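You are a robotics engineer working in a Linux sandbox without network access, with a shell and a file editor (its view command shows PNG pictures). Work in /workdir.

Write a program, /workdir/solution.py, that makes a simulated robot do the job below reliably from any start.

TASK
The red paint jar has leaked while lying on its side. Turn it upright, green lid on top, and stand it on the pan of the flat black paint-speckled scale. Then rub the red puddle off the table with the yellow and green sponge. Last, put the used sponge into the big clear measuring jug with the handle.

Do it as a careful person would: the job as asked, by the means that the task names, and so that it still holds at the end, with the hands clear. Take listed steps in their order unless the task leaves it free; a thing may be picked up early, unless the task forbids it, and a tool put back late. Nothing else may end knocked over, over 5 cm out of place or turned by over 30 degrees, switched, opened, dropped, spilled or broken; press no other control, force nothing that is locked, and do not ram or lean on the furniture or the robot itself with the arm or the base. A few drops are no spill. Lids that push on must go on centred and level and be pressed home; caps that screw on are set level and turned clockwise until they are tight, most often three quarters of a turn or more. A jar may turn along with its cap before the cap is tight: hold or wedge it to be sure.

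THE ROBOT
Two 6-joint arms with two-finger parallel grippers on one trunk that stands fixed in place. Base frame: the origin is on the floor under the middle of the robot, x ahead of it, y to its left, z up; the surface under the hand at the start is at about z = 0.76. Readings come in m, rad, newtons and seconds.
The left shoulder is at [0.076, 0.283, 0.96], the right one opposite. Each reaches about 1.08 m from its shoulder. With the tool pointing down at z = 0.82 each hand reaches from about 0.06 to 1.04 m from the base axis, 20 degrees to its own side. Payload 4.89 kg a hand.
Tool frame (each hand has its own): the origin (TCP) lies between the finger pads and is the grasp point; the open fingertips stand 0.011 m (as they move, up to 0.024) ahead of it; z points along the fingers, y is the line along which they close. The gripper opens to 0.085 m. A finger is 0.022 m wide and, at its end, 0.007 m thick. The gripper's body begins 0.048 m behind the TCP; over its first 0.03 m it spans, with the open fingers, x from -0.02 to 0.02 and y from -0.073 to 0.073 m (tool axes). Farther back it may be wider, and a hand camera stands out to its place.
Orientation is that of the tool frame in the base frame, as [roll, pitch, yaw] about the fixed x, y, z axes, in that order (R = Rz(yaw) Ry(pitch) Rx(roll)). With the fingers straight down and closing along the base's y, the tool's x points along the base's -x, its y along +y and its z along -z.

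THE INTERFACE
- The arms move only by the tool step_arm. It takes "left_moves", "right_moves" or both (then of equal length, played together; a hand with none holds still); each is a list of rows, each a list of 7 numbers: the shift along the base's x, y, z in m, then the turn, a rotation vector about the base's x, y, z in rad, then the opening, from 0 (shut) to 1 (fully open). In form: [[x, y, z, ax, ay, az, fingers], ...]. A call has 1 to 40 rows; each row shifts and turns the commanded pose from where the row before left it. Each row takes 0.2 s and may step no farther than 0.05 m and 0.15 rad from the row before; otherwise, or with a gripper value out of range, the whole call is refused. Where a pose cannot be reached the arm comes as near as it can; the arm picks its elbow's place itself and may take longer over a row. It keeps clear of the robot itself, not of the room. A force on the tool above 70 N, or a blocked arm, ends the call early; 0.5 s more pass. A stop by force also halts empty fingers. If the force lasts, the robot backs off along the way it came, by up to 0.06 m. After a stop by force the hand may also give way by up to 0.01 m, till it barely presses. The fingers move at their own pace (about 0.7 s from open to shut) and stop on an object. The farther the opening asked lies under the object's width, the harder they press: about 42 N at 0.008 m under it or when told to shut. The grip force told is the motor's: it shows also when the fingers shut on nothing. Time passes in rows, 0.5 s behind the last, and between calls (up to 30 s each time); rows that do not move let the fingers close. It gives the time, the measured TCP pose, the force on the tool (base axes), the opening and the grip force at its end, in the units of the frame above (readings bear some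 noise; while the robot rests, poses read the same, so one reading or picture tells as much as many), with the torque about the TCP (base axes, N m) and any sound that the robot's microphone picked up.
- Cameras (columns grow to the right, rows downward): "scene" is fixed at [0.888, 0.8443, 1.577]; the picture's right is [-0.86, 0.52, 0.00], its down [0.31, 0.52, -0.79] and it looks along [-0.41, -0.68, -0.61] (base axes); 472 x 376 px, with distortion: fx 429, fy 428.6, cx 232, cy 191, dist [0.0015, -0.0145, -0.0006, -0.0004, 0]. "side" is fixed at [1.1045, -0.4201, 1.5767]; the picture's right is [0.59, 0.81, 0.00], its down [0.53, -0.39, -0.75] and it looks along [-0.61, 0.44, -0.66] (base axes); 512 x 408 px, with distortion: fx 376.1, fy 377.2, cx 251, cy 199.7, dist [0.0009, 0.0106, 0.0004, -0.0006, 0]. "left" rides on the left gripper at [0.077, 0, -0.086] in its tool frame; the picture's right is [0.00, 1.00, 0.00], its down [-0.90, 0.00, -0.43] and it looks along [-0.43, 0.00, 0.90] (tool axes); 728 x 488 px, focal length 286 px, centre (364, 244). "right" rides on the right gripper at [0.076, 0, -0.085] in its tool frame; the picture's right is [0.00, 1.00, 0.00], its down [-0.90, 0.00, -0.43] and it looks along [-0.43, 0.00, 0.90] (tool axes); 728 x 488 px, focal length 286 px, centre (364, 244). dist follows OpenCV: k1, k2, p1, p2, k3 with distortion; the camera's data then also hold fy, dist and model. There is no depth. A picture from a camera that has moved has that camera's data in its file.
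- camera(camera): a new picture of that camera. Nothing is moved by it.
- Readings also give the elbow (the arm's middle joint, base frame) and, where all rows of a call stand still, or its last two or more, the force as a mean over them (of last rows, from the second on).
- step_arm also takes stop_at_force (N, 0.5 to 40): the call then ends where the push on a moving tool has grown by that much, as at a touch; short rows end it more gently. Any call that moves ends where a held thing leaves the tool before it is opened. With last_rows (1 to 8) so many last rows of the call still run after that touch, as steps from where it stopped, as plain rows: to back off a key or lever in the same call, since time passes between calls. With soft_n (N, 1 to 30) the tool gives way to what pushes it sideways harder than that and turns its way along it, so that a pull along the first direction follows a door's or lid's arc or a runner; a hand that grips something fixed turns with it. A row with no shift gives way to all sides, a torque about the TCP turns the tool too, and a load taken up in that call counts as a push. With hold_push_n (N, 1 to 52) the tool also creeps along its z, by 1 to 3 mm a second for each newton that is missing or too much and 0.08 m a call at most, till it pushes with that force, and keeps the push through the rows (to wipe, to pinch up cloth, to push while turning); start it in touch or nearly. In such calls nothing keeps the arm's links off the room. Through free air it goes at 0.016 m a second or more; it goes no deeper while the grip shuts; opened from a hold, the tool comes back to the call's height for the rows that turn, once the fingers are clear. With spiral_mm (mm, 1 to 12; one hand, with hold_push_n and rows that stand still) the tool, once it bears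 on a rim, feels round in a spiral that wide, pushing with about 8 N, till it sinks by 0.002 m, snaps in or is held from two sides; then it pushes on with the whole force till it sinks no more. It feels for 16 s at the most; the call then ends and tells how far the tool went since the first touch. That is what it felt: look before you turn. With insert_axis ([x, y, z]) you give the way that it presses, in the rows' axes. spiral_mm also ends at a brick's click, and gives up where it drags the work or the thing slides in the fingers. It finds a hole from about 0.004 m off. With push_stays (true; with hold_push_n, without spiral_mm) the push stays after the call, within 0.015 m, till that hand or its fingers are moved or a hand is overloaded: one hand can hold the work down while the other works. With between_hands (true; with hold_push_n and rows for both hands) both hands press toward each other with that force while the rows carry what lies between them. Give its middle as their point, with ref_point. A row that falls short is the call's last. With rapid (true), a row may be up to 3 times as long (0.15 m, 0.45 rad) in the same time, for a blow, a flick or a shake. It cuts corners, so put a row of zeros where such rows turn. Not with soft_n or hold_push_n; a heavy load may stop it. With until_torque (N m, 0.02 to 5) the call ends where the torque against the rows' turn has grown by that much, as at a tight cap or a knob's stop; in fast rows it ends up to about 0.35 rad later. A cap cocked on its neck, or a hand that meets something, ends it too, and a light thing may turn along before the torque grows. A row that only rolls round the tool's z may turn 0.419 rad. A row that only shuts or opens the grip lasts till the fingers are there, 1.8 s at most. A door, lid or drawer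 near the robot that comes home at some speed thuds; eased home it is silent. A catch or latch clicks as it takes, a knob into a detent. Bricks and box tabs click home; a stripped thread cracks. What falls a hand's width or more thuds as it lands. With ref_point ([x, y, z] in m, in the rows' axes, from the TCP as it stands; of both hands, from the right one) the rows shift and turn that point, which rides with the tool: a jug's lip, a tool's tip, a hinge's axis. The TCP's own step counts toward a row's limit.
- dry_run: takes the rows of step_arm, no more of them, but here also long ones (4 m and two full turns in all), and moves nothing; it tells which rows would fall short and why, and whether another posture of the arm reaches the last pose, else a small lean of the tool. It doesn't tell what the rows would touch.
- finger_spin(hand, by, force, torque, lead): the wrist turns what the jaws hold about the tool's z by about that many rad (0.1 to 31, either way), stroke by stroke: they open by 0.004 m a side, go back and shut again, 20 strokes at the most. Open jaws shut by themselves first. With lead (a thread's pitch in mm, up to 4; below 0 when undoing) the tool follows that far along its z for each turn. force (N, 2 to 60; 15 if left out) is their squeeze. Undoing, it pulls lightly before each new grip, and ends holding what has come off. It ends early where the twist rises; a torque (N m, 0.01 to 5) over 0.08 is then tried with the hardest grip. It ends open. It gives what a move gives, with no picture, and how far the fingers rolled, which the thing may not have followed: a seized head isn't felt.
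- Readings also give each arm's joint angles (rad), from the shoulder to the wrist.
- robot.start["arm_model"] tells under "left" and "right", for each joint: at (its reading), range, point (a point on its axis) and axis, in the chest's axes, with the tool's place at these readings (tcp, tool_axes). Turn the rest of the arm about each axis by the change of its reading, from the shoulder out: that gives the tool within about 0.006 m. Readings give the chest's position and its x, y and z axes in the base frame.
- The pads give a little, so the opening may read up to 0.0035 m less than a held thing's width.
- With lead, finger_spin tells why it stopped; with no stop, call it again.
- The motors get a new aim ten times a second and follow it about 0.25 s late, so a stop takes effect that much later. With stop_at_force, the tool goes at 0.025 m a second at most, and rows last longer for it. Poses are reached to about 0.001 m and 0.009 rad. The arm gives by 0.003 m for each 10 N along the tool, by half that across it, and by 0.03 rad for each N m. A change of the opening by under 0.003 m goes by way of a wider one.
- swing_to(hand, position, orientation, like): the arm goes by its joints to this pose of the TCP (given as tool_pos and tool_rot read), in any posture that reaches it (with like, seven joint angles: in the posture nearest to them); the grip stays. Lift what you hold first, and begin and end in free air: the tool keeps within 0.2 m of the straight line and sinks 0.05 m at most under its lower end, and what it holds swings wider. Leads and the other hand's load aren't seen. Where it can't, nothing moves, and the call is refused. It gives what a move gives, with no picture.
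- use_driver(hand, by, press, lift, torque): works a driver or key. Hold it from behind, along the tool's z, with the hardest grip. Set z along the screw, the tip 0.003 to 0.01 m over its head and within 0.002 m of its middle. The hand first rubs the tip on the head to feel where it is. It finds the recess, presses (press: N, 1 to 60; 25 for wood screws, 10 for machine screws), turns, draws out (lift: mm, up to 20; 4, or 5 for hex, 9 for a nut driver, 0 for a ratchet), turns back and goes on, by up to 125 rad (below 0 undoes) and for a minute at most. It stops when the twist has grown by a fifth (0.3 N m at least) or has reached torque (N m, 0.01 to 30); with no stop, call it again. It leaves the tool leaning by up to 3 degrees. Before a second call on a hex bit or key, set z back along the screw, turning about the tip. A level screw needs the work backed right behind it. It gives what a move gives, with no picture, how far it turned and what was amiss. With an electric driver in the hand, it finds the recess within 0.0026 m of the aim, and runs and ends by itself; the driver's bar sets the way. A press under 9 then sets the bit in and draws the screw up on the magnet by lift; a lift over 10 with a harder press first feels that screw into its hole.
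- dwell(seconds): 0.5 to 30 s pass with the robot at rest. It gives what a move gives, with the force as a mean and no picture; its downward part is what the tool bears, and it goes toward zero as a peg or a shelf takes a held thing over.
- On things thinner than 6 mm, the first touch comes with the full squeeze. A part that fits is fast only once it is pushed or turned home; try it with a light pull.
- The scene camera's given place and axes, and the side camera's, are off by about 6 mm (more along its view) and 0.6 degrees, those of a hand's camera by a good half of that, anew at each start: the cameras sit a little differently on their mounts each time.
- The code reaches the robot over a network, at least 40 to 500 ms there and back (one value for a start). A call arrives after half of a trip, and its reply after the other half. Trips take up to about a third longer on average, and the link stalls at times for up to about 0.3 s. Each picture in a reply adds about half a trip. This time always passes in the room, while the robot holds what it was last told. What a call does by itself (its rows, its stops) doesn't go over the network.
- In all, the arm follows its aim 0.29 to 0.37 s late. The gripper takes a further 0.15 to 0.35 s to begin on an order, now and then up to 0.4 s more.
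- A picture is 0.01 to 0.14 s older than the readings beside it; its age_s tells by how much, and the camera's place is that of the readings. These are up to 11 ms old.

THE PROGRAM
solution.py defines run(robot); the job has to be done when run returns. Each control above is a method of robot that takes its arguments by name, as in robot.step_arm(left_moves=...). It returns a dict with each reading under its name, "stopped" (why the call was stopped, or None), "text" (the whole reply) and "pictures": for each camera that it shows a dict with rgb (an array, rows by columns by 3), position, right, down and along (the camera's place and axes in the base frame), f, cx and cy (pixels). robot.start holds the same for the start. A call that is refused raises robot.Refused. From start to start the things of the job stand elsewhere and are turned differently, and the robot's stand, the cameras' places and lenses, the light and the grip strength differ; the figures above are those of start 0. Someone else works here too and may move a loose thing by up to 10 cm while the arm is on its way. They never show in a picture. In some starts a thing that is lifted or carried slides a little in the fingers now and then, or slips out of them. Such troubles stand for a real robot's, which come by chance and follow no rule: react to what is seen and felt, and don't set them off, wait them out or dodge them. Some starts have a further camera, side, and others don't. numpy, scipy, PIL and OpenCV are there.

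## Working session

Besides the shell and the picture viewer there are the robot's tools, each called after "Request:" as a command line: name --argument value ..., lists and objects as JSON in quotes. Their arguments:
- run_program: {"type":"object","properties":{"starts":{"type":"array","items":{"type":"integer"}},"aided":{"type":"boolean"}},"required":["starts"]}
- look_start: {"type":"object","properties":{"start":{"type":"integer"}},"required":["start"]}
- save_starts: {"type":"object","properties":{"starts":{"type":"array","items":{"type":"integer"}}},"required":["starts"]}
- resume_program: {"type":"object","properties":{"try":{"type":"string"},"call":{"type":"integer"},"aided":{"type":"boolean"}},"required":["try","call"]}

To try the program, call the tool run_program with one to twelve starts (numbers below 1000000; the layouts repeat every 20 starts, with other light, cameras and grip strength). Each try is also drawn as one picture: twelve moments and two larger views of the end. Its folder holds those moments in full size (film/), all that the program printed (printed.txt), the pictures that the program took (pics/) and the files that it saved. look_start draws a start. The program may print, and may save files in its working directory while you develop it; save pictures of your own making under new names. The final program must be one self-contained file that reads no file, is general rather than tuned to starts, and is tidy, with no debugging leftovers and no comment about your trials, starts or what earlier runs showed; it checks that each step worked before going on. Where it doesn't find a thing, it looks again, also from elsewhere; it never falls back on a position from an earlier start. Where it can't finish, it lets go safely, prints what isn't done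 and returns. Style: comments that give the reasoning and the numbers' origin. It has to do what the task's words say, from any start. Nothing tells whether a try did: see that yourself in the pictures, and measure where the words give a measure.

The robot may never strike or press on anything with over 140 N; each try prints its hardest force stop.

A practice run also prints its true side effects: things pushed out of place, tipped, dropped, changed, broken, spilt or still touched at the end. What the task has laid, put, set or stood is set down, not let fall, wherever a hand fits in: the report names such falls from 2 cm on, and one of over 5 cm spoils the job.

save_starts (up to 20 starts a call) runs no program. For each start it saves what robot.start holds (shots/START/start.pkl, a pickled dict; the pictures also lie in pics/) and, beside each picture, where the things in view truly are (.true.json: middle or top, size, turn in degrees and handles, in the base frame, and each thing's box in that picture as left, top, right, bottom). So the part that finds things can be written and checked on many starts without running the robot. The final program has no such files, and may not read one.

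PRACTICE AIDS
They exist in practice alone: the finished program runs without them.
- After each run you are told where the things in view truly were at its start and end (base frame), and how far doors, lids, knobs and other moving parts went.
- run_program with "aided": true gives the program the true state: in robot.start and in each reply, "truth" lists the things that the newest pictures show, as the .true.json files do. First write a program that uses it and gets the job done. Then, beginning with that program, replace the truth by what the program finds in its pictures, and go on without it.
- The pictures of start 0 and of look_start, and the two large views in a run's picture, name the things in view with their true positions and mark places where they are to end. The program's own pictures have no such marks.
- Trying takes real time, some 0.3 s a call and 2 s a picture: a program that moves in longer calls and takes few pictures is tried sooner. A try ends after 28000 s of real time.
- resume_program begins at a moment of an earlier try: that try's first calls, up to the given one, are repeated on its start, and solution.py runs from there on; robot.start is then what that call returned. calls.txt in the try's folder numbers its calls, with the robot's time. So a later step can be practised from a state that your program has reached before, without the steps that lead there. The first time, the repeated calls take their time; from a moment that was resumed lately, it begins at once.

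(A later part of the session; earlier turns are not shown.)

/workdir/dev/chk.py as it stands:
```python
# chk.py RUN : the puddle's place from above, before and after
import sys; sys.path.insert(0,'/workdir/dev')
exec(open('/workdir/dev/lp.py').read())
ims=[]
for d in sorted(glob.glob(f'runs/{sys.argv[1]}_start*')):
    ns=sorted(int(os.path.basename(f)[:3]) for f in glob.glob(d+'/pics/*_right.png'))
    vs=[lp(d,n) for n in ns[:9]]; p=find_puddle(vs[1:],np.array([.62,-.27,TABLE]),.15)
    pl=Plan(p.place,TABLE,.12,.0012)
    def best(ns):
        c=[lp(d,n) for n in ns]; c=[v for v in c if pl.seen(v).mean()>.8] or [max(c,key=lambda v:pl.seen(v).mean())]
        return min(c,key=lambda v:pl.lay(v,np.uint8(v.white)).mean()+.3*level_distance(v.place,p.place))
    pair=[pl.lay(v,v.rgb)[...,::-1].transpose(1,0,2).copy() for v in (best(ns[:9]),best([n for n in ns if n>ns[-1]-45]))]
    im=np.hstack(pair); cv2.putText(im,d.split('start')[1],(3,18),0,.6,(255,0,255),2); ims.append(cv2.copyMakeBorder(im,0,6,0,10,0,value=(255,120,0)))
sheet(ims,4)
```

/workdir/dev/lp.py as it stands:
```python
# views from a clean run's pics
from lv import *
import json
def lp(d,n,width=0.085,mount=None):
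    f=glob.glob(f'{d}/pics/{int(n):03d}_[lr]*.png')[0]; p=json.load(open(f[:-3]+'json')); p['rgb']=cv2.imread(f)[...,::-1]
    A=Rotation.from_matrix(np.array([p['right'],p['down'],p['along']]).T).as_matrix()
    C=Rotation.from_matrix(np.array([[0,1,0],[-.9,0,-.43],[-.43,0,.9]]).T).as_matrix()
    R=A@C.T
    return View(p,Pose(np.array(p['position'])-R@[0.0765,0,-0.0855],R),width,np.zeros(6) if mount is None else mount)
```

View /workdir/dev/v.png

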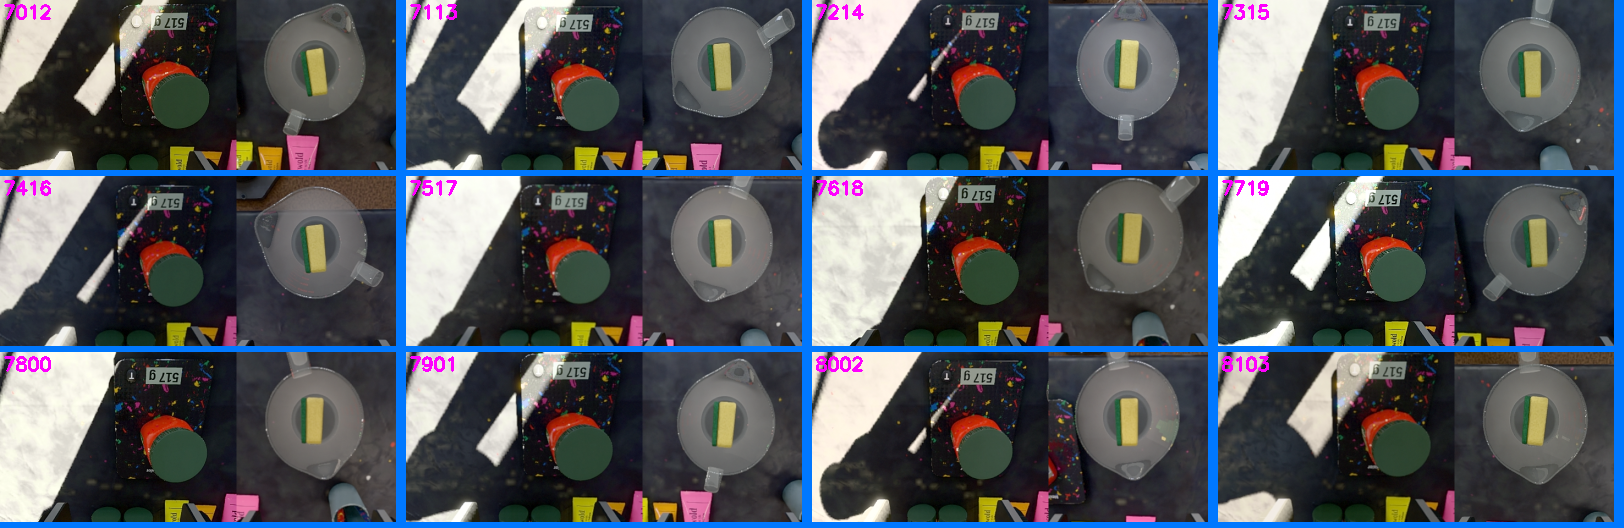

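Request:
run_program --starts '[31004,42105,53206,64307,75408,86509,97610,108711,219802,330915,441017,552119]'

```text
start 31004: the program ran to its end; ended at 388 s after 231 calls; force stops 0; side effects: none; picture: runs/030_start31004/film.png
truly, at the start (base frame, m): red paint jar middle [0.863, -0.089, 0.796], turned 90.0 degrees; paint scale pan top [0.618, 0.1, 0.778], turned -90.0 degrees; sponge middle [0.499, -0.144, 0.776]; measuring jug middle [0.582, 0.372, 0.832], turned 38.0 degrees; paint scale middle [0.6, 0.1, 0.769], turned -90.0 degrees; paint scale tare button middle [0.514, 0.045, 0.779], slid to -0.0 (shut 0.0, open 0.002); paint jar lid middle [0.81, 0.065, 0.796], turned 90.0 degrees; narrow flat brush middle [0.746, 0.548, 0.865], turned -40.0 degrees; lemon paint tube middle [0.851, 0.161, 0.773], turned -91.0 degrees; magenta paint tube middle [0.852, 0.315, 0.777], turned -92.0 degrees; ochre paint tube middle [0.866, 0.233, 0.773], turned -92.0 degrees
truly, at the end (base frame, m): red paint jar middle [0.617, 0.095, 0.841], turned 20.0 degrees; paint scale pan top [0.618, 0.1, 0.778], turned -90.0 degrees; sponge middle [0.568, 0.361, 0.811]; measuring jug middle [0.582, 0.372, 0.832], turned 38.0 degrees; narrow flat brush middle [0.746, 0.548, 0.865], turned -40.0 degrees; wide flat brush middle [0.755, 0.597, 0.865], turned -160.0 degrees; paint jar lid middle [0.617, 0.095, 0.896], turned 20.0 degrees; detail brush middle [0.794, 0.565, 0.865], turned 80.0 degrees
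truly, parts that move: paint scale tare button slides from 0 (shut) to 2 (open) mm: -0 at the start, -0 to -0 on the way, -0 at the end; lemon tube lid turns from 0 (shut) to 150 (open) degrees: -0 at the start, -0 to -0 on the way, -0 at the end; ochre tube lid turns from 0 (shut) to 150 (open) degrees: -0 at the start, -0 to -0 on the way, -0 at the end; magenta tube lid turns from 0 (shut) to 150 (open) degrees: 0 at the start, 0 to 0 on the way, 0 at the end; clamp lamp key slides from 0 (shut) to 2 (open) mm: -0 at the start, -0 to -0 on the way, -0 at the end
Trying again: the left hand lost what it held.
Done: the jar stands on the scale, the puddle is gone and the sponge is in the jug.

start 42105: the program ran to its end; ended at 386 s after 179 calls; force stops 0; side effects: none; picture: runs/030_start42105/film.png
truly, at the start (base frame, m): red paint jar middle [0.863, -0.089, 0.796], turned 90.0 degrees; paint scale pan top [0.618, 0.1, 0.778], turned -90.0 degrees; sponge middle [0.48, -0.235, 0.776]; measuring jug middle [0.655, 0.361, 0.832], turned -90.0 degrees
truly, at the end (base frame, m): red paint jar middle [0.618, 0.097, 0.841], turned 20.0 degrees; paint scale pan top [0.618, 0.1, 0.778], turned -90.0 degrees; sponge middle [0.655, 0.376, 0.811]; measuring jug middle [0.655, 0.361, 0.832], turned -90.0 degrees; narrow flat brush middle [0.746, 0.548, 0.865], turned -40.0 degrees; wide flat brush middle [0.755, 0.597, 0.865], turned -160.0 degrees; paint jar lid middle [0.618, 0.097, 0.896], turned 20.0 degrees; detail brush middle [0.794, 0.565, 0.865], turned 80.0 degrees
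truly, parts that move: paint scale tare button slides from 0 (shut) to 2 (open) mm: -0 at the start, -0 to -0 on the way, -0 at the end; lemon tube lid turns from 0 (shut) to 150 (open) degrees: -0 at the start, -0 to -0 on the way, -0 at the end; ochre tube lid turns from 0 (shut) to 150 (open) degrees: -0 at the start, -0 to -0 on the way, -0 at the end; magenta tube lid turns from 0 (shut) to 150 (open) degrees: 0 at the start, 0 to 0 on the way, 0 at the end; clamp lamp key slides from 0 (shut) to 2 (open) mm: -0 at the start, -0 to -0 on the way, -0 at the end
Done: the jar stands on the scale, the puddle is gone and the sponge is in the jug.

start 53206: the program ran to its end; ended at 329 s after 180 calls; force stops 0; side effects: none; picture: runs/030_start53206/film.png
truly, at the start (base frame, m): red paint jar middle [0.863, -0.138, 0.796], turned 90.0 degrees; paint scale pan top [0.618, 0.05, 0.778], turned -90.0 degrees; sponge middle [0.61, -0.147, 0.776]; measuring jug middle [0.525, 0.422, 0.832], turned -81.0 degrees; paint scale tare button middle [0.514, -0.005, 0.779], slid to -0.0 (shut 0.0, open 0.002)
truly, at the end (base frame, m): red paint jar middle [0.621, 0.048, 0.841], turned 20.0 degrees; paint scale pan top [0.618, 0.05, 0.778], turned -90.0 degrees; sponge middle [0.53, 0.436, 0.811]; measuring jug middle [0.525, 0.422, 0.832], turned -81.0 degrees; narrow flat brush middle [0.746, 0.498, 0.865], turned -40.0 degrees; wide flat brush middle [0.755, 0.548, 0.865], turned -160.0 degrees; detail brush middle [0.794, 0.515, 0.865], turned 80.0 degrees; brush pot middle [0.765, 0.52, 0.807], turned 90.0 degrees
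truly, parts that move: paint scale tare button slides from 0 (shut) to 2 (open) mm: -0 at the start, -0 to -0 on the way, -0 at the end; magenta tube lid turns from 0 (shut) to 150 (open) degrees: 0 at the start, 0 to 0 on the way, 0 at the end; ochre tube lid turns from 0 (shut) to 150 (open) degrees: -0 at the start, -0 to -0 on the way, -0 at the end; lemon tube lid turns from 0 (shut) to 150 (open) degrees: -0 at the start, -0 to -0 on the way, -0 at the end; clamp lamp key slides from 0 (shut) to 2 (open) mm: -0 at the start, -0 to -0 on the way, -0 at the end
Done: the jar stands on the scale, the puddle is gone and the sponge is in the jug.

start 64307: the program ran to its end; ended at 366 s after 175 calls; force stops 0; side effects: none; picture: runs/030_start64307/film.png
truly, at the start (base frame, m): red paint jar middle [0.813, -0.139, 0.796], turned 90.0 degrees; paint scale pan top [0.568, 0.05, 0.778], turned -90.0 degrees; sponge middle [0.445, -0.151, 0.776]; measuring jug middle [0.577, 0.33, 0.832], turned 115.0 degrees; paint scale middle [0.55, 0.05, 0.769], turned -90.0 degrees; paint scale tare button middle [0.464, -0.005, 0.779], slid to -0.0 (shut 0.0, open 0.002)
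truly, at the end (base frame, m): red paint jar middle [0.569, 0.049, 0.841], turned 20.0 degrees; paint scale pan top [0.568, 0.05, 0.778], turned -90.0 degrees; sponge middle [0.578, 0.315, 0.811]; measuring jug middle [0.577, 0.33, 0.832], turned 115.0 degrees; narrow flat brush middle [0.696, 0.498, 0.865], turned -40.0 degrees; wide flat brush middle [0.705, 0.547, 0.865], turned -160.0 degrees; detail brush middle [0.744, 0.515, 0.865], turned 80.0 degrees; brush pot middle [0.715, 0.52, 0.807], turned 90.0 degrees; paint jar lid middle [0.569, 0.049, 0.896], turned 20.0 degrees
truly, parts that move: paint scale tare button slides from 0 (shut) to 2 (open) mm: -0 at the start, -0 to -0 on the way, -0 at the end; magenta tube lid turns from 0 (shut) to 150 (open) degrees: 0 at the start, 0 to 0 on the way, 0 at the end; ochre tube lid turns from 0 (shut) to 150 (open) degrees: -0 at the start, -0 to -0 on the way, -0 at the end; lemon tube lid turns from 0 (shut) to 150 (open) degrees: -0 at the start, -0 to -0 on the way, -0 at the end; clamp lamp key slides from 0 (shut) to 2 (open) mm: -0 at the start, -0 to -0 on the way, -0 at the end
Done: the jar stands on the scale, the puddle is gone and the sponge is in the jug.

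start 75408: the program ran to its end; ended at 338 s after 193 calls; force stops 0; side effects: none; picture: runs/030_start75408/film.png
truly, at the start (base frame, m): red paint jar middle [0.913, -0.139, 0.796], turned 90.0 degrees; paint scale pan top [0.668, 0.05, 0.778], turned -90.0 degrees; sponge middle [0.501, -0.231, 0.776]; measuring jug middle [0.61, 0.321, 0.832], turned -67.0 degrees; paint scale tare button middle [0.564, -0.005, 0.779], slid to -0.0 (shut 0.0, open 0.002); paint scale middle [0.65, 0.05, 0.769], turned -90.0 degrees
truly, at the end (base frame, m): red paint jar middle [0.667, 0.046, 0.841], turned 20.0 degrees; paint scale pan top [0.668, 0.05, 0.778], turned -90.0 degrees; sponge middle [0.602, 0.332, 0.811]; measuring jug middle [0.61, 0.321, 0.832], turned -67.0 degrees; narrow flat brush middle [0.796, 0.498, 0.865], turned -40.0 degrees; wide flat brush middle [0.805, 0.547, 0.865], turned -160.0 degrees; detail brush middle [0.844, 0.515, 0.865], turned 80.0 degrees
truly, parts that move: paint scale tare button slides from 0 (shut) to 2 (open) mm: -0 at the start, -0 to -0 on the way, -0 at the end; magenta tube lid turns from 0 (shut) to 150 (open) degrees: 0 at the start, 0 to 0 on the way, 0 at the end; ochre tube lid turns from 0 (shut) to 150 (open) degrees: -0 at the start, -0 to -0 on the way, -0 at the end; lemon tube lid turns from 0 (shut) to 150 (open) degrees: -0 at the start, -0 to -0 on the way, -0 at the end; clamp lamp key slides from 0 (shut) to 2 (open) mm: -0 at the start, -0 to -0 on the way, -0 at the end
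Done: the jar stands on the scale, the puddle is gone and the sponge is in the jug.

start 86509: the program ran to its end; ended at 343 s after 188 calls; force stops 0; side effects: none; picture: runs/030_start86509/film.png
truly, at the start (base frame, m): red paint jar middle [0.863, -0.089, 0.796], turned 90.0 degrees; paint scale pan top [0.618, 0.1, 0.778], turned -90.0 degrees; sponge middle [0.52, -0.07, 0.776]; measuring jug middle [0.696, 0.447, 0.832], turned -3.0 degrees; paint scale middle [0.6, 0.1, 0.769], turned -90.0 degrees; paint scale tare button middle [0.514, 0.045, 0.779], slid to -0.0 (shut 0.0, open 0.002)
truly, at the end (base frame, m): red paint jar middle [0.619, 0.098, 0.841], turned 20.0 degrees; paint scale pan top [0.618, 0.1, 0.778], turned -90.0 degrees; sponge middle [0.685, 0.447, 0.811]; measuring jug middle [0.696, 0.447, 0.832], turned -3.0 degrees; narrow flat brush middle [0.746, 0.548, 0.865], turned -40.0 degrees; wide flat brush middle [0.755, 0.597, 0.865], turned -160.0 degrees; paint jar lid middle [0.619, 0.098, 0.896], turned 20.0 degrees; detail brush middle [0.794, 0.565, 0.865], turned 80.0 degrees
truly, parts that move: paint scale tare button slides from 0 (shut) to 2 (open) mm: -0 at the start, -0 to -0 on the way, -0 at the end; lemon tube lid turns from 0 (shut) to 150 (open) degrees: -0 at the start, -0 to -0 on the way, -0 at the end; ochre tube lid turns from 0 (shut) to 150 (open) degrees: -0 at the start, -0 to -0 on the way, -0 at the end; magenta tube lid turns from 0 (shut) to 150 (open) degrees: 0 at the start, 0 to 0 on the way, 0 at the end; clamp lamp key slides from 0 (shut) to 2 (open) mm: -0 at the start, -0 to -0 on the way, -0 at the end
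Done: the jar stands on the scale, the puddle is gone and the sponge is in the jug.

start 97610: the program ran to its end; ended at 334 s after 204 calls; force stops 0; side effects: none; picture: runs/030_start97610/film.png
truly, at the start (base frame, m): red paint jar middle [0.863, -0.089, 0.796], turned 90.0 degrees; paint scale pan top [0.618, 0.1, 0.778], turned -90.0 degrees; sponge middle [0.641, -0.137, 0.776]; measuring jug middle [0.596, 0.375, 0.832], turned 137.0 degrees; paint scale middle [0.6, 0.1, 0.769], turned -90.0 degrees; paint scale tare button middle [0.514, 0.045, 0.779], slid to -0.0 (shut 0.0, open 0.002)
truly, at the end (base frame, m): red paint jar middle [0.615, 0.099, 0.841], turned 20.0 degrees; paint scale pan top [0.618, 0.1, 0.778], turned -90.0 degrees; sponge middle [0.611, 0.363, 0.811]; measuring jug middle [0.596, 0.375, 0.832], turned 137.0 degrees; narrow flat brush middle [0.746, 0.548, 0.865], turned -40.0 degrees; wide flat brush middle [0.755, 0.597, 0.865], turned -160.0 degrees; paint jar lid middle [0.615, 0.099, 0.896], turned 20.0 degrees; detail brush middle [0.794, 0.565, 0.865], turned 80.0 degrees
truly, parts that move: paint scale tare button slides from 0 (shut) to 2 (open) mm: -0 at the start, -0 to -0 on the way, -0 at the end; lemon tube lid turns from 0 (shut) to 150 (open) degrees: -0 at the start, -0 to -0 on the way, -0 at the end; ochre tube lid turns from 0 (shut) to 150 (open) degrees: -0 at the start, -0 to -0 on the way, -0 at the end; magenta tube lid turns from 0 (shut) to 150 (open) degrees: 0 at the start, 0 to 0 on the way, 0 at the end; clamp lamp key slides from 0 (shut) to 2 (open) mm: -0 at the start, -0 to -0 on the way, -0 at the end
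Done: the jar stands on the scale, the puddle is gone and the sponge is in the jug.

start 108711: the program ran to its end; ended at 374 s after 192 calls; force stops 0; side effects: none; picture: runs/030_start108711/film.png
truly, at the start (base frame, m): red paint jar middle [0.863, -0.139, 0.796], turned 90.0 degrees; paint scale pan top [0.618, 0.05, 0.778], turned -90.0 degrees; sponge middle [0.482, -0.218, 0.776]; measuring jug middle [0.482, 0.433, 0.832], turned -90.0 degrees; narrow flat brush middle [0.746, 0.498, 0.865], turned -40.0 degrees; paint scale middle [0.6, 0.05, 0.769], turned -90.0 degrees; detail brush middle [0.794, 0.515, 0.865], turned 80.0 degrees; wide flat brush middle [0.755, 0.547, 0.865], turned -160.0 degrees; magenta paint tube middle [0.852, 0.265, 0.777], turned -92.0 degrees; paint scale tare button middle [0.514, -0.005, 0.779], slid to -0.0 (shut 0.0, open 0.002)
truly, at the end (base frame, m): red paint jar middle [0.621, 0.05, 0.841], turned 20.0 degrees; paint scale pan top [0.618, 0.05, 0.778], turned -90.0 degrees; sponge middle [0.488, 0.448, 0.811]; measuring jug middle [0.482, 0.433, 0.832], turned -90.0 degrees; narrow flat brush middle [0.746, 0.498, 0.865], turned -40.0 degrees; wide flat brush middle [0.755, 0.547, 0.865], turned -160.0 degrees; detail brush middle [0.794, 0.515, 0.865], turned 80.0 degrees; brush pot middle [0.765, 0.52, 0.807], turned 90.0 degrees
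truly, parts that move: paint scale tare button slides from 0 (shut) to 2 (open) mm: -0 at the start, -0 to -0 on the way, -0 at the end; magenta tube lid turns from 0 (shut) to 150 (open) degrees: 0 at the start, 0 to 0 on the way, 0 at the end; ochre tube lid turns from 0 (shut) to 150 (open) degrees: -0 at the start, -0 to -0 on the way, -0 at the end; lemon tube lid turns from 0 (shut) to 150 (open) degrees: -0 at the start, -0 to -0 on the way, -0 at the end; clamp lamp key slides from 0 (shut) to 2 (open) mm: -0 at the start, -0 to -0 on the way, -0 at the end
Done: the jar stands on the scale, the puddle is gone and the sponge is in the jug.

start 219802: the program ran to its end; ended at 373 s after 177 calls; force stops 0; side effects: none; picture: runs/030_start219802/film.png
truly, at the start (base frame, m): red paint jar middle [0.863, -0.138, 0.796], turned 90.0 degrees; paint scale pan top [0.618, 0.05, 0.778], turned -90.0 degrees; sponge middle [0.498, -0.169, 0.776]; measuring jug middle [0.508, 0.233, 0.832], turned -171.0 degrees; paint scale middle [0.6, 0.05, 0.769], turned -90.0 degrees; paint scale tare button middle [0.514, -0.005, 0.779], slid to -0.0 (shut 0.0, open 0.002)
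truly, at the end (base frame, m): red paint jar middle [0.614, 0.051, 0.841], turned 20.0 degrees; paint scale pan top [0.618, 0.05, 0.778], turned -90.0 degrees; sponge middle [0.517, 0.234, 0.811]; measuring jug middle [0.508, 0.233, 0.832], turned -171.0 degrees; narrow flat brush middle [0.746, 0.498, 0.865], turned -40.0 degrees; wide flat brush middle [0.755, 0.548, 0.865], turned -160.0 degrees; detail brush middle [0.794, 0.515, 0.865], turned 80.0 degrees; brush pot middle [0.765, 0.52, 0.807], turned 90.0 degrees
truly, parts that move: paint scale tare button slides from 0 (shut) to 2 (open) mm: -0 at the start, -0 to -0 on the way, -0 at the end; magenta tube lid turns from 0 (shut) to 150 (open) degrees: 0 at the start, 0 to 0 on the way, 0 at the end; ochre tube lid turns from 0 (shut) to 150 (open) degrees: -0 at the start, -0 to -0 on the way, -0 at the end; lemon tube lid turns from 0 (shut) to 150 (open) degrees: -0 at the start, -0 to -0 on the way, -0 at the end; clamp lamp key slides from 0 (shut) to 2 (open) mm: -0 at the start, -0 to -0 on the way, -0 at the end
Done: the jar stands on the scale, the puddle is gone and the sponge is in the jug.

start 330915: the program ran to its end; ended at 329 s after 202 calls; force stops 0; side effects: none; picture: runs/030_start330915/film.png
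truly, at the start (base frame, m): red paint jar middle [0.863, -0.089, 0.796], turned 90.0 degrees; paint scale pan top [0.618, 0.1, 0.778], turned -90.0 degrees; sponge middle [0.519, -0.142, 0.776]; measuring jug middle [0.542, 0.516, 0.832], turned 169.0 degrees; paint scale middle [0.6, 0.1, 0.769], turned -90.0 degrees; paint scale tare button middle [0.514, 0.045, 0.779], slid to -0.0 (shut 0.0, open 0.002)
truly, at the end (base frame, m): red paint jar middle [0.621, 0.101, 0.841], turned 20.0 degrees; paint scale pan top [0.618, 0.1, 0.778], turned -90.0 degrees; sponge middle [0.56, 0.512, 0.811]; measuring jug middle [0.542, 0.516, 0.832], turned 169.0 degrees; narrow flat brush middle [0.746, 0.548, 0.865], turned -40.0 degrees; wide flat brush middle [0.755, 0.597, 0.865], turned -160.0 degrees; paint jar lid middle [0.621, 0.101, 0.896], turned 20.0 degrees; detail brush middle [0.794, 0.565, 0.865], turned 80.0 degrees
truly, parts that move: paint scale tare button slides from 0 (shut) to 2 (open) mm: -0 at the start, -0 to -0 on the way, -0 at the end; lemon tube lid turns from 0 (shut) to 150 (open) degrees: -0 at the start, -0 to -0 on the way, -0 at the end; ochre tube lid turns from 0 (shut) to 150 (open) degrees: -0 at the start, -0 to -0 on the way, -0 at the end; magenta tube lid turns from 0 (shut) to 150 (open) degrees: 0 at the start, 0 to 0 on the way, 0 at the end; pouring medium pump slides from 0 (shut) to 13 (open) mm: -0 at the start, -0 to -0 on the way, -0 at the end; clamp lamp key slides from 0 (shut) to 2 (open) mm: -0 at the start, -0 to -0 on the way, -0 at the end
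Done: the jar stands on the scale, the puddle is gone and the sponge is in the jug.

start 441017: the program ran to its end; ended at 326 s after 187 calls; force stops 0; side effects: none; picture: runs/030_start441017/film.png
truly, at the start (base frame, m): red paint jar middle [0.813, -0.089, 0.796], turned 90.0 degrees; paint scale pan top [0.568, 0.1, 0.778], turned -90.0 degrees; sponge middle [0.432, -0.327, 0.776]; measuring jug middle [0.462, 0.487, 0.832], turned 162.0 degrees; paint scale middle [0.55, 0.1, 0.769], turned -90.0 degrees; paint scale tare button middle [0.464, 0.045, 0.779], slid to -0.0 (shut 0.0, open 0.002)
truly, at the end (base frame, m): red paint jar middle [0.569, 0.101, 0.841], turned 20.0 degrees; paint scale pan top [0.568, 0.1, 0.778], turned -90.0 degrees; sponge middle [0.48, 0.481, 0.811]; measuring jug middle [0.462, 0.487, 0.832], turned 162.0 degrees; narrow flat brush middle [0.696, 0.548, 0.865], turned -40.0 degrees; wide flat brush middle [0.705, 0.597, 0.865], turned -160.0 degrees; detail brush middle [0.744, 0.565, 0.865], turned 80.0 degrees; paint jar lid middle [0.569, 0.101, 0.896], turned 20.0 degrees; brush pot middle [0.715, 0.57, 0.807], turned 90.0 degrees
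truly, parts that move: paint scale tare button slides from 0 (shut) to 2 (open) mm: -0 at the start, -0 to -0 on the way, -0 at the end; lemon tube lid turns from 0 (shut) to 150 (open) degrees: -0 at the start, -0 to -0 on the way, -0 at the end; ochre tube lid turns from 0 (shut) to 150 (open) degrees: -0 at the start, -0 to -0 on the way, -0 at the end; magenta tube lid turns from 0 (shut) to 150 (open) degrees: 0 at the start, 0 to 0 on the way, 0 at the end; clamp lamp key slides from 0 (shut) to 2 (open) mm: -0 at the start, -0 to -0 on the way, -0 at the end
Done: the jar stands on the scale, the puddle is gone and the sponge is in the jug.

start 552119: the program ran to its end; ended at 392 s after 230 calls; force stops 0; side effects: none; picture: runs/030_start552119/film.png
truly, at the start (base frame, m): red paint jar middle [0.863, -0.088, 0.796], turned 90.0 degrees; paint scale pan top [0.618, 0.1, 0.778], turned -90.0 degrees; sponge middle [0.47, -0.22, 0.776]; measuring jug middle [0.571, 0.32, 0.832], turned -45.0 degrees; paint scale tare button middle [0.514, 0.045, 0.779], slid to -0.0 (shut 0.0, open 0.002)
truly, at the end (base frame, m): red paint jar middle [0.617, 0.096, 0.841], turned 20.0 degrees; paint scale pan top [0.618, 0.1, 0.778], turned -90.0 degrees; sponge middle [0.554, 0.33, 0.811]; measuring jug middle [0.571, 0.32, 0.832], turned -45.0 degrees; narrow flat brush middle [0.746, 0.548, 0.865], turned -40.0 degrees; wide flat brush middle [0.755, 0.598, 0.865], turned -160.0 degrees; paint jar lid middle [0.617, 0.096, 0.896], turned 20.0 degrees; detail brush middle [0.794, 0.565, 0.865], turned 80.0 degrees
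truly, parts that move: paint scale tare button slides from 0 (shut) to 2 (open) mm: -0 at the start, -0 to -0 on the way, -0 at the end; lemon tube lid turns from 0 (shut) to 150 (open) degrees: -0 at the start, -0 to -0 on the way, -0 at the end; ochre tube lid turns from 0 (shut) to 150 (open) degrees: -0 at the start, -0 to -0 on the way, -0 at the end; magenta tube lid turns from 0 (shut) to 150 (open) degrees: 0 at the start, 0 to 0 on the way, 0 at the end; clamp lamp key slides from 0 (shut) to 2 (open) mm: -0 at the start, -0 to -0 on the way, -0 at the end
Trying again: the left hand lost what it held.
Done: the jar stands on the scale, the puddle is gone and the sponge is in the jug.
```

```bash
cd /workdir && cmp solution.py dev/final_a.py && echo same && python dev/chk.py 030 && ls runs | grep 030
```

```text
same
030_start108711
030_start219802
030_start31004
030_start330915
030_start42105
030_start441017
030_start53206
030_start552119
030_start64307
030_start75408
030_start86509
030_start97610
```

```bash
cd /workdir && for s in 31004 552119; do echo == $s; cat runs/030_start$s/printed.txt; ls runs/030_start$s; cut -c1-200 runs/030_start$s/calls.txt | tail -n 90; done
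```

```text
== 31004
Trying again: the left hand lost what it held.
Done: the jar stands on the scale, the puddle is gone and the sponge is in the jug.
calls.txt
film
film.png
pics
printed.txt
solution.py
142 276.6 s step_arm
143 279.5 s step_arm
144 281.4 s step_arm
145 283.2 s step_arm
146 285.5 s step_arm
147 287.0 s step_arm
148 288.7 s step_arm
149 290.0 s step_arm
150 291.5 s step_arm
151 291.6 s dry_run
152 294.9 s step_arm
153 295.0 s camera
154 295.2 s dry_run
155 297.1 s step_arm
156 297.2 s camera
157 297.5 s dry_run
158 299.2 s step_arm
159 299.3 s camera
160 299.5 s dry_run
161 303.6 s step_arm
162 303.7 s camera
163 303.9 s dry_run
164 305.8 s step_arm
165 305.9 s camera
166 306.9 s dry_run
167 310.8 s step_arm
168 310.9 s dry_run
169 314.4 s step_arm
170 314.5 s camera
171 314.7 s dry_run
172 316.4 s step_arm
173 316.5 s camera
174 317.1 s dry_run
175 317.2 s dry_run
176 318.9 s step_arm
177 319.0 s camera
178 319.1 s camera
179 319.3 s dry_run
180 321.2 s step_arm
181 321.3 s camera
182 321.5 s camera
183 322.1 s dry_run
184 324.0 s step_arm
185 328.7 s step_arm
186 328.8 s camera
187 328.9 s camera
188 329.1 s camera
189 331.5 s step_arm
190 334.0 s step_arm
191 337.2 s step_arm
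192 339.1 s step_arm
193 341.8 s step_arm
194 341.9 s dry_run
195 345.9 s step_arm
196 347.2 s step_arm
197 347.3 s camera
198 348.6 s step_arm
199 355.2 s step_arm
200 357.3 s step_arm
201 357.4 s camera
202 359.4 s step_arm
203 359.5 s camera
204 361.9 s step_arm
205 364.0 s step_arm
206 364.1 s dry_run
207 365.8 s step_arm
208 365.9 s camera
209 366.1 s camera
210 366.3 s dry_run
211 368.2 s step_arm
212 368.3 s camera
213 368.6 s dry_run
214 370.3 s step_arm
215 370.4 s camera
216 370.6 s dry_run
217 372.7 s step_arm
218 372.8 s dry_run
219 377.6 s step_arm
220 377.6 s camera
221 377.8 s dry_run
222 379.5 s step_arm
223 379.6 s camera
224 380.3 s dry_run
225 381.6 s step_arm
226 381.7 s camera
227 381.9 s dry_run
228 383.8 s step_arm
229 383.9 s camera
230 384.9 s dry_run
231 388.2 s step_arm
== 552119
Trying again: the left hand lost what it held.
Done: the jar stands on the scale, the puddle is gone and the sponge is in the jug.
calls.txt
film
film.png
pics
printed.txt
solution.py
141 278.9 s camera
142 281.0 s step_arm
143 283.7 s step_arm
144 285.6 s step_arm
145 287.3 s step_arm
146 289.6 s step_arm
147 291.1 s step_arm
148 292.9 s step_arm
149 294.2 s step_arm
150 295.7 s step_arm
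151 295.8 s dry_run
152 298.9 s step_arm
153 299.0 s camera
154 299.2 s dry_run
155 300.9 s step_arm
156 301.0 s camera
157 301.3 s dry_run
158 303.0 s step_arm
159 303.1 s camera
160 303.4 s dry_run
161 307.5 s step_arm
162 307.6 s camera
163 307.8 s dry_run
164 309.7 s step_arm
165 309.8 s camera
166 309.9 s camera
167 310.6 s dry_run
168 314.1 s step_arm
169 314.2 s dry_run
170 317.9 s step_arm
171 318.0 s camera
172 318.2 s dry_run
173 320.1 s step_arm
174 320.2 s camera
175 320.8 s dry_run
176 320.9 s dry_run
177 322.6 s step_arm
178 322.7 s camera
179 322.9 s dry_run
180 324.8 s step_arm
181 324.9 s camera
182 325.6 s dry_run
183 327.5 s step_arm
184 332.2 s step_arm
185 332.3 s camera
186 334.8 s step_arm
187 337.3 s step_arm
188 339.8 s step_arm
189 341.7 s step_arm
190 344.4 s step_arm
191 344.5 s dry_run
192 348.2 s step_arm
193 349.5 s step_arm
194 349.6 s camera
195 351.0 s step_arm
196 352.4 s step_arm
197 359.1 s step_arm
198 361.0 s step_arm
199 361.1 s camera
200 362.9 s step_arm
201 363.0 s camera
202 365.6 s step_arm
203 367.7 s step_arm
204 367.8 s dry_run
205 369.5 s step_arm
206 369.6 s camera
207 369.8 s dry_run
208 371.5 s step_arm
209 371.6 s camera
210 371.9 s dry_run
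211 373.7 s step_arm
212 373.8 s camera
213 374.0 s dry_run
214 376.1 s step_arm
215 376.3 s dry_run
216 381.0 s step_arm
217 381.1 s camera
218 381.2 s dry_run
219 383.2 s step_arm
220 383.3 s camera
221 383.9 s dry_run
222 385.2 s step_arm
223 385.3 s camera
224 385.5 s dry_run
225 387.2 s step_arm
226 387.3 s camera
227 387.4 s camera
228 387.6 s camera
229 388.5 s dry_run
230 391.8 s step_arm
```

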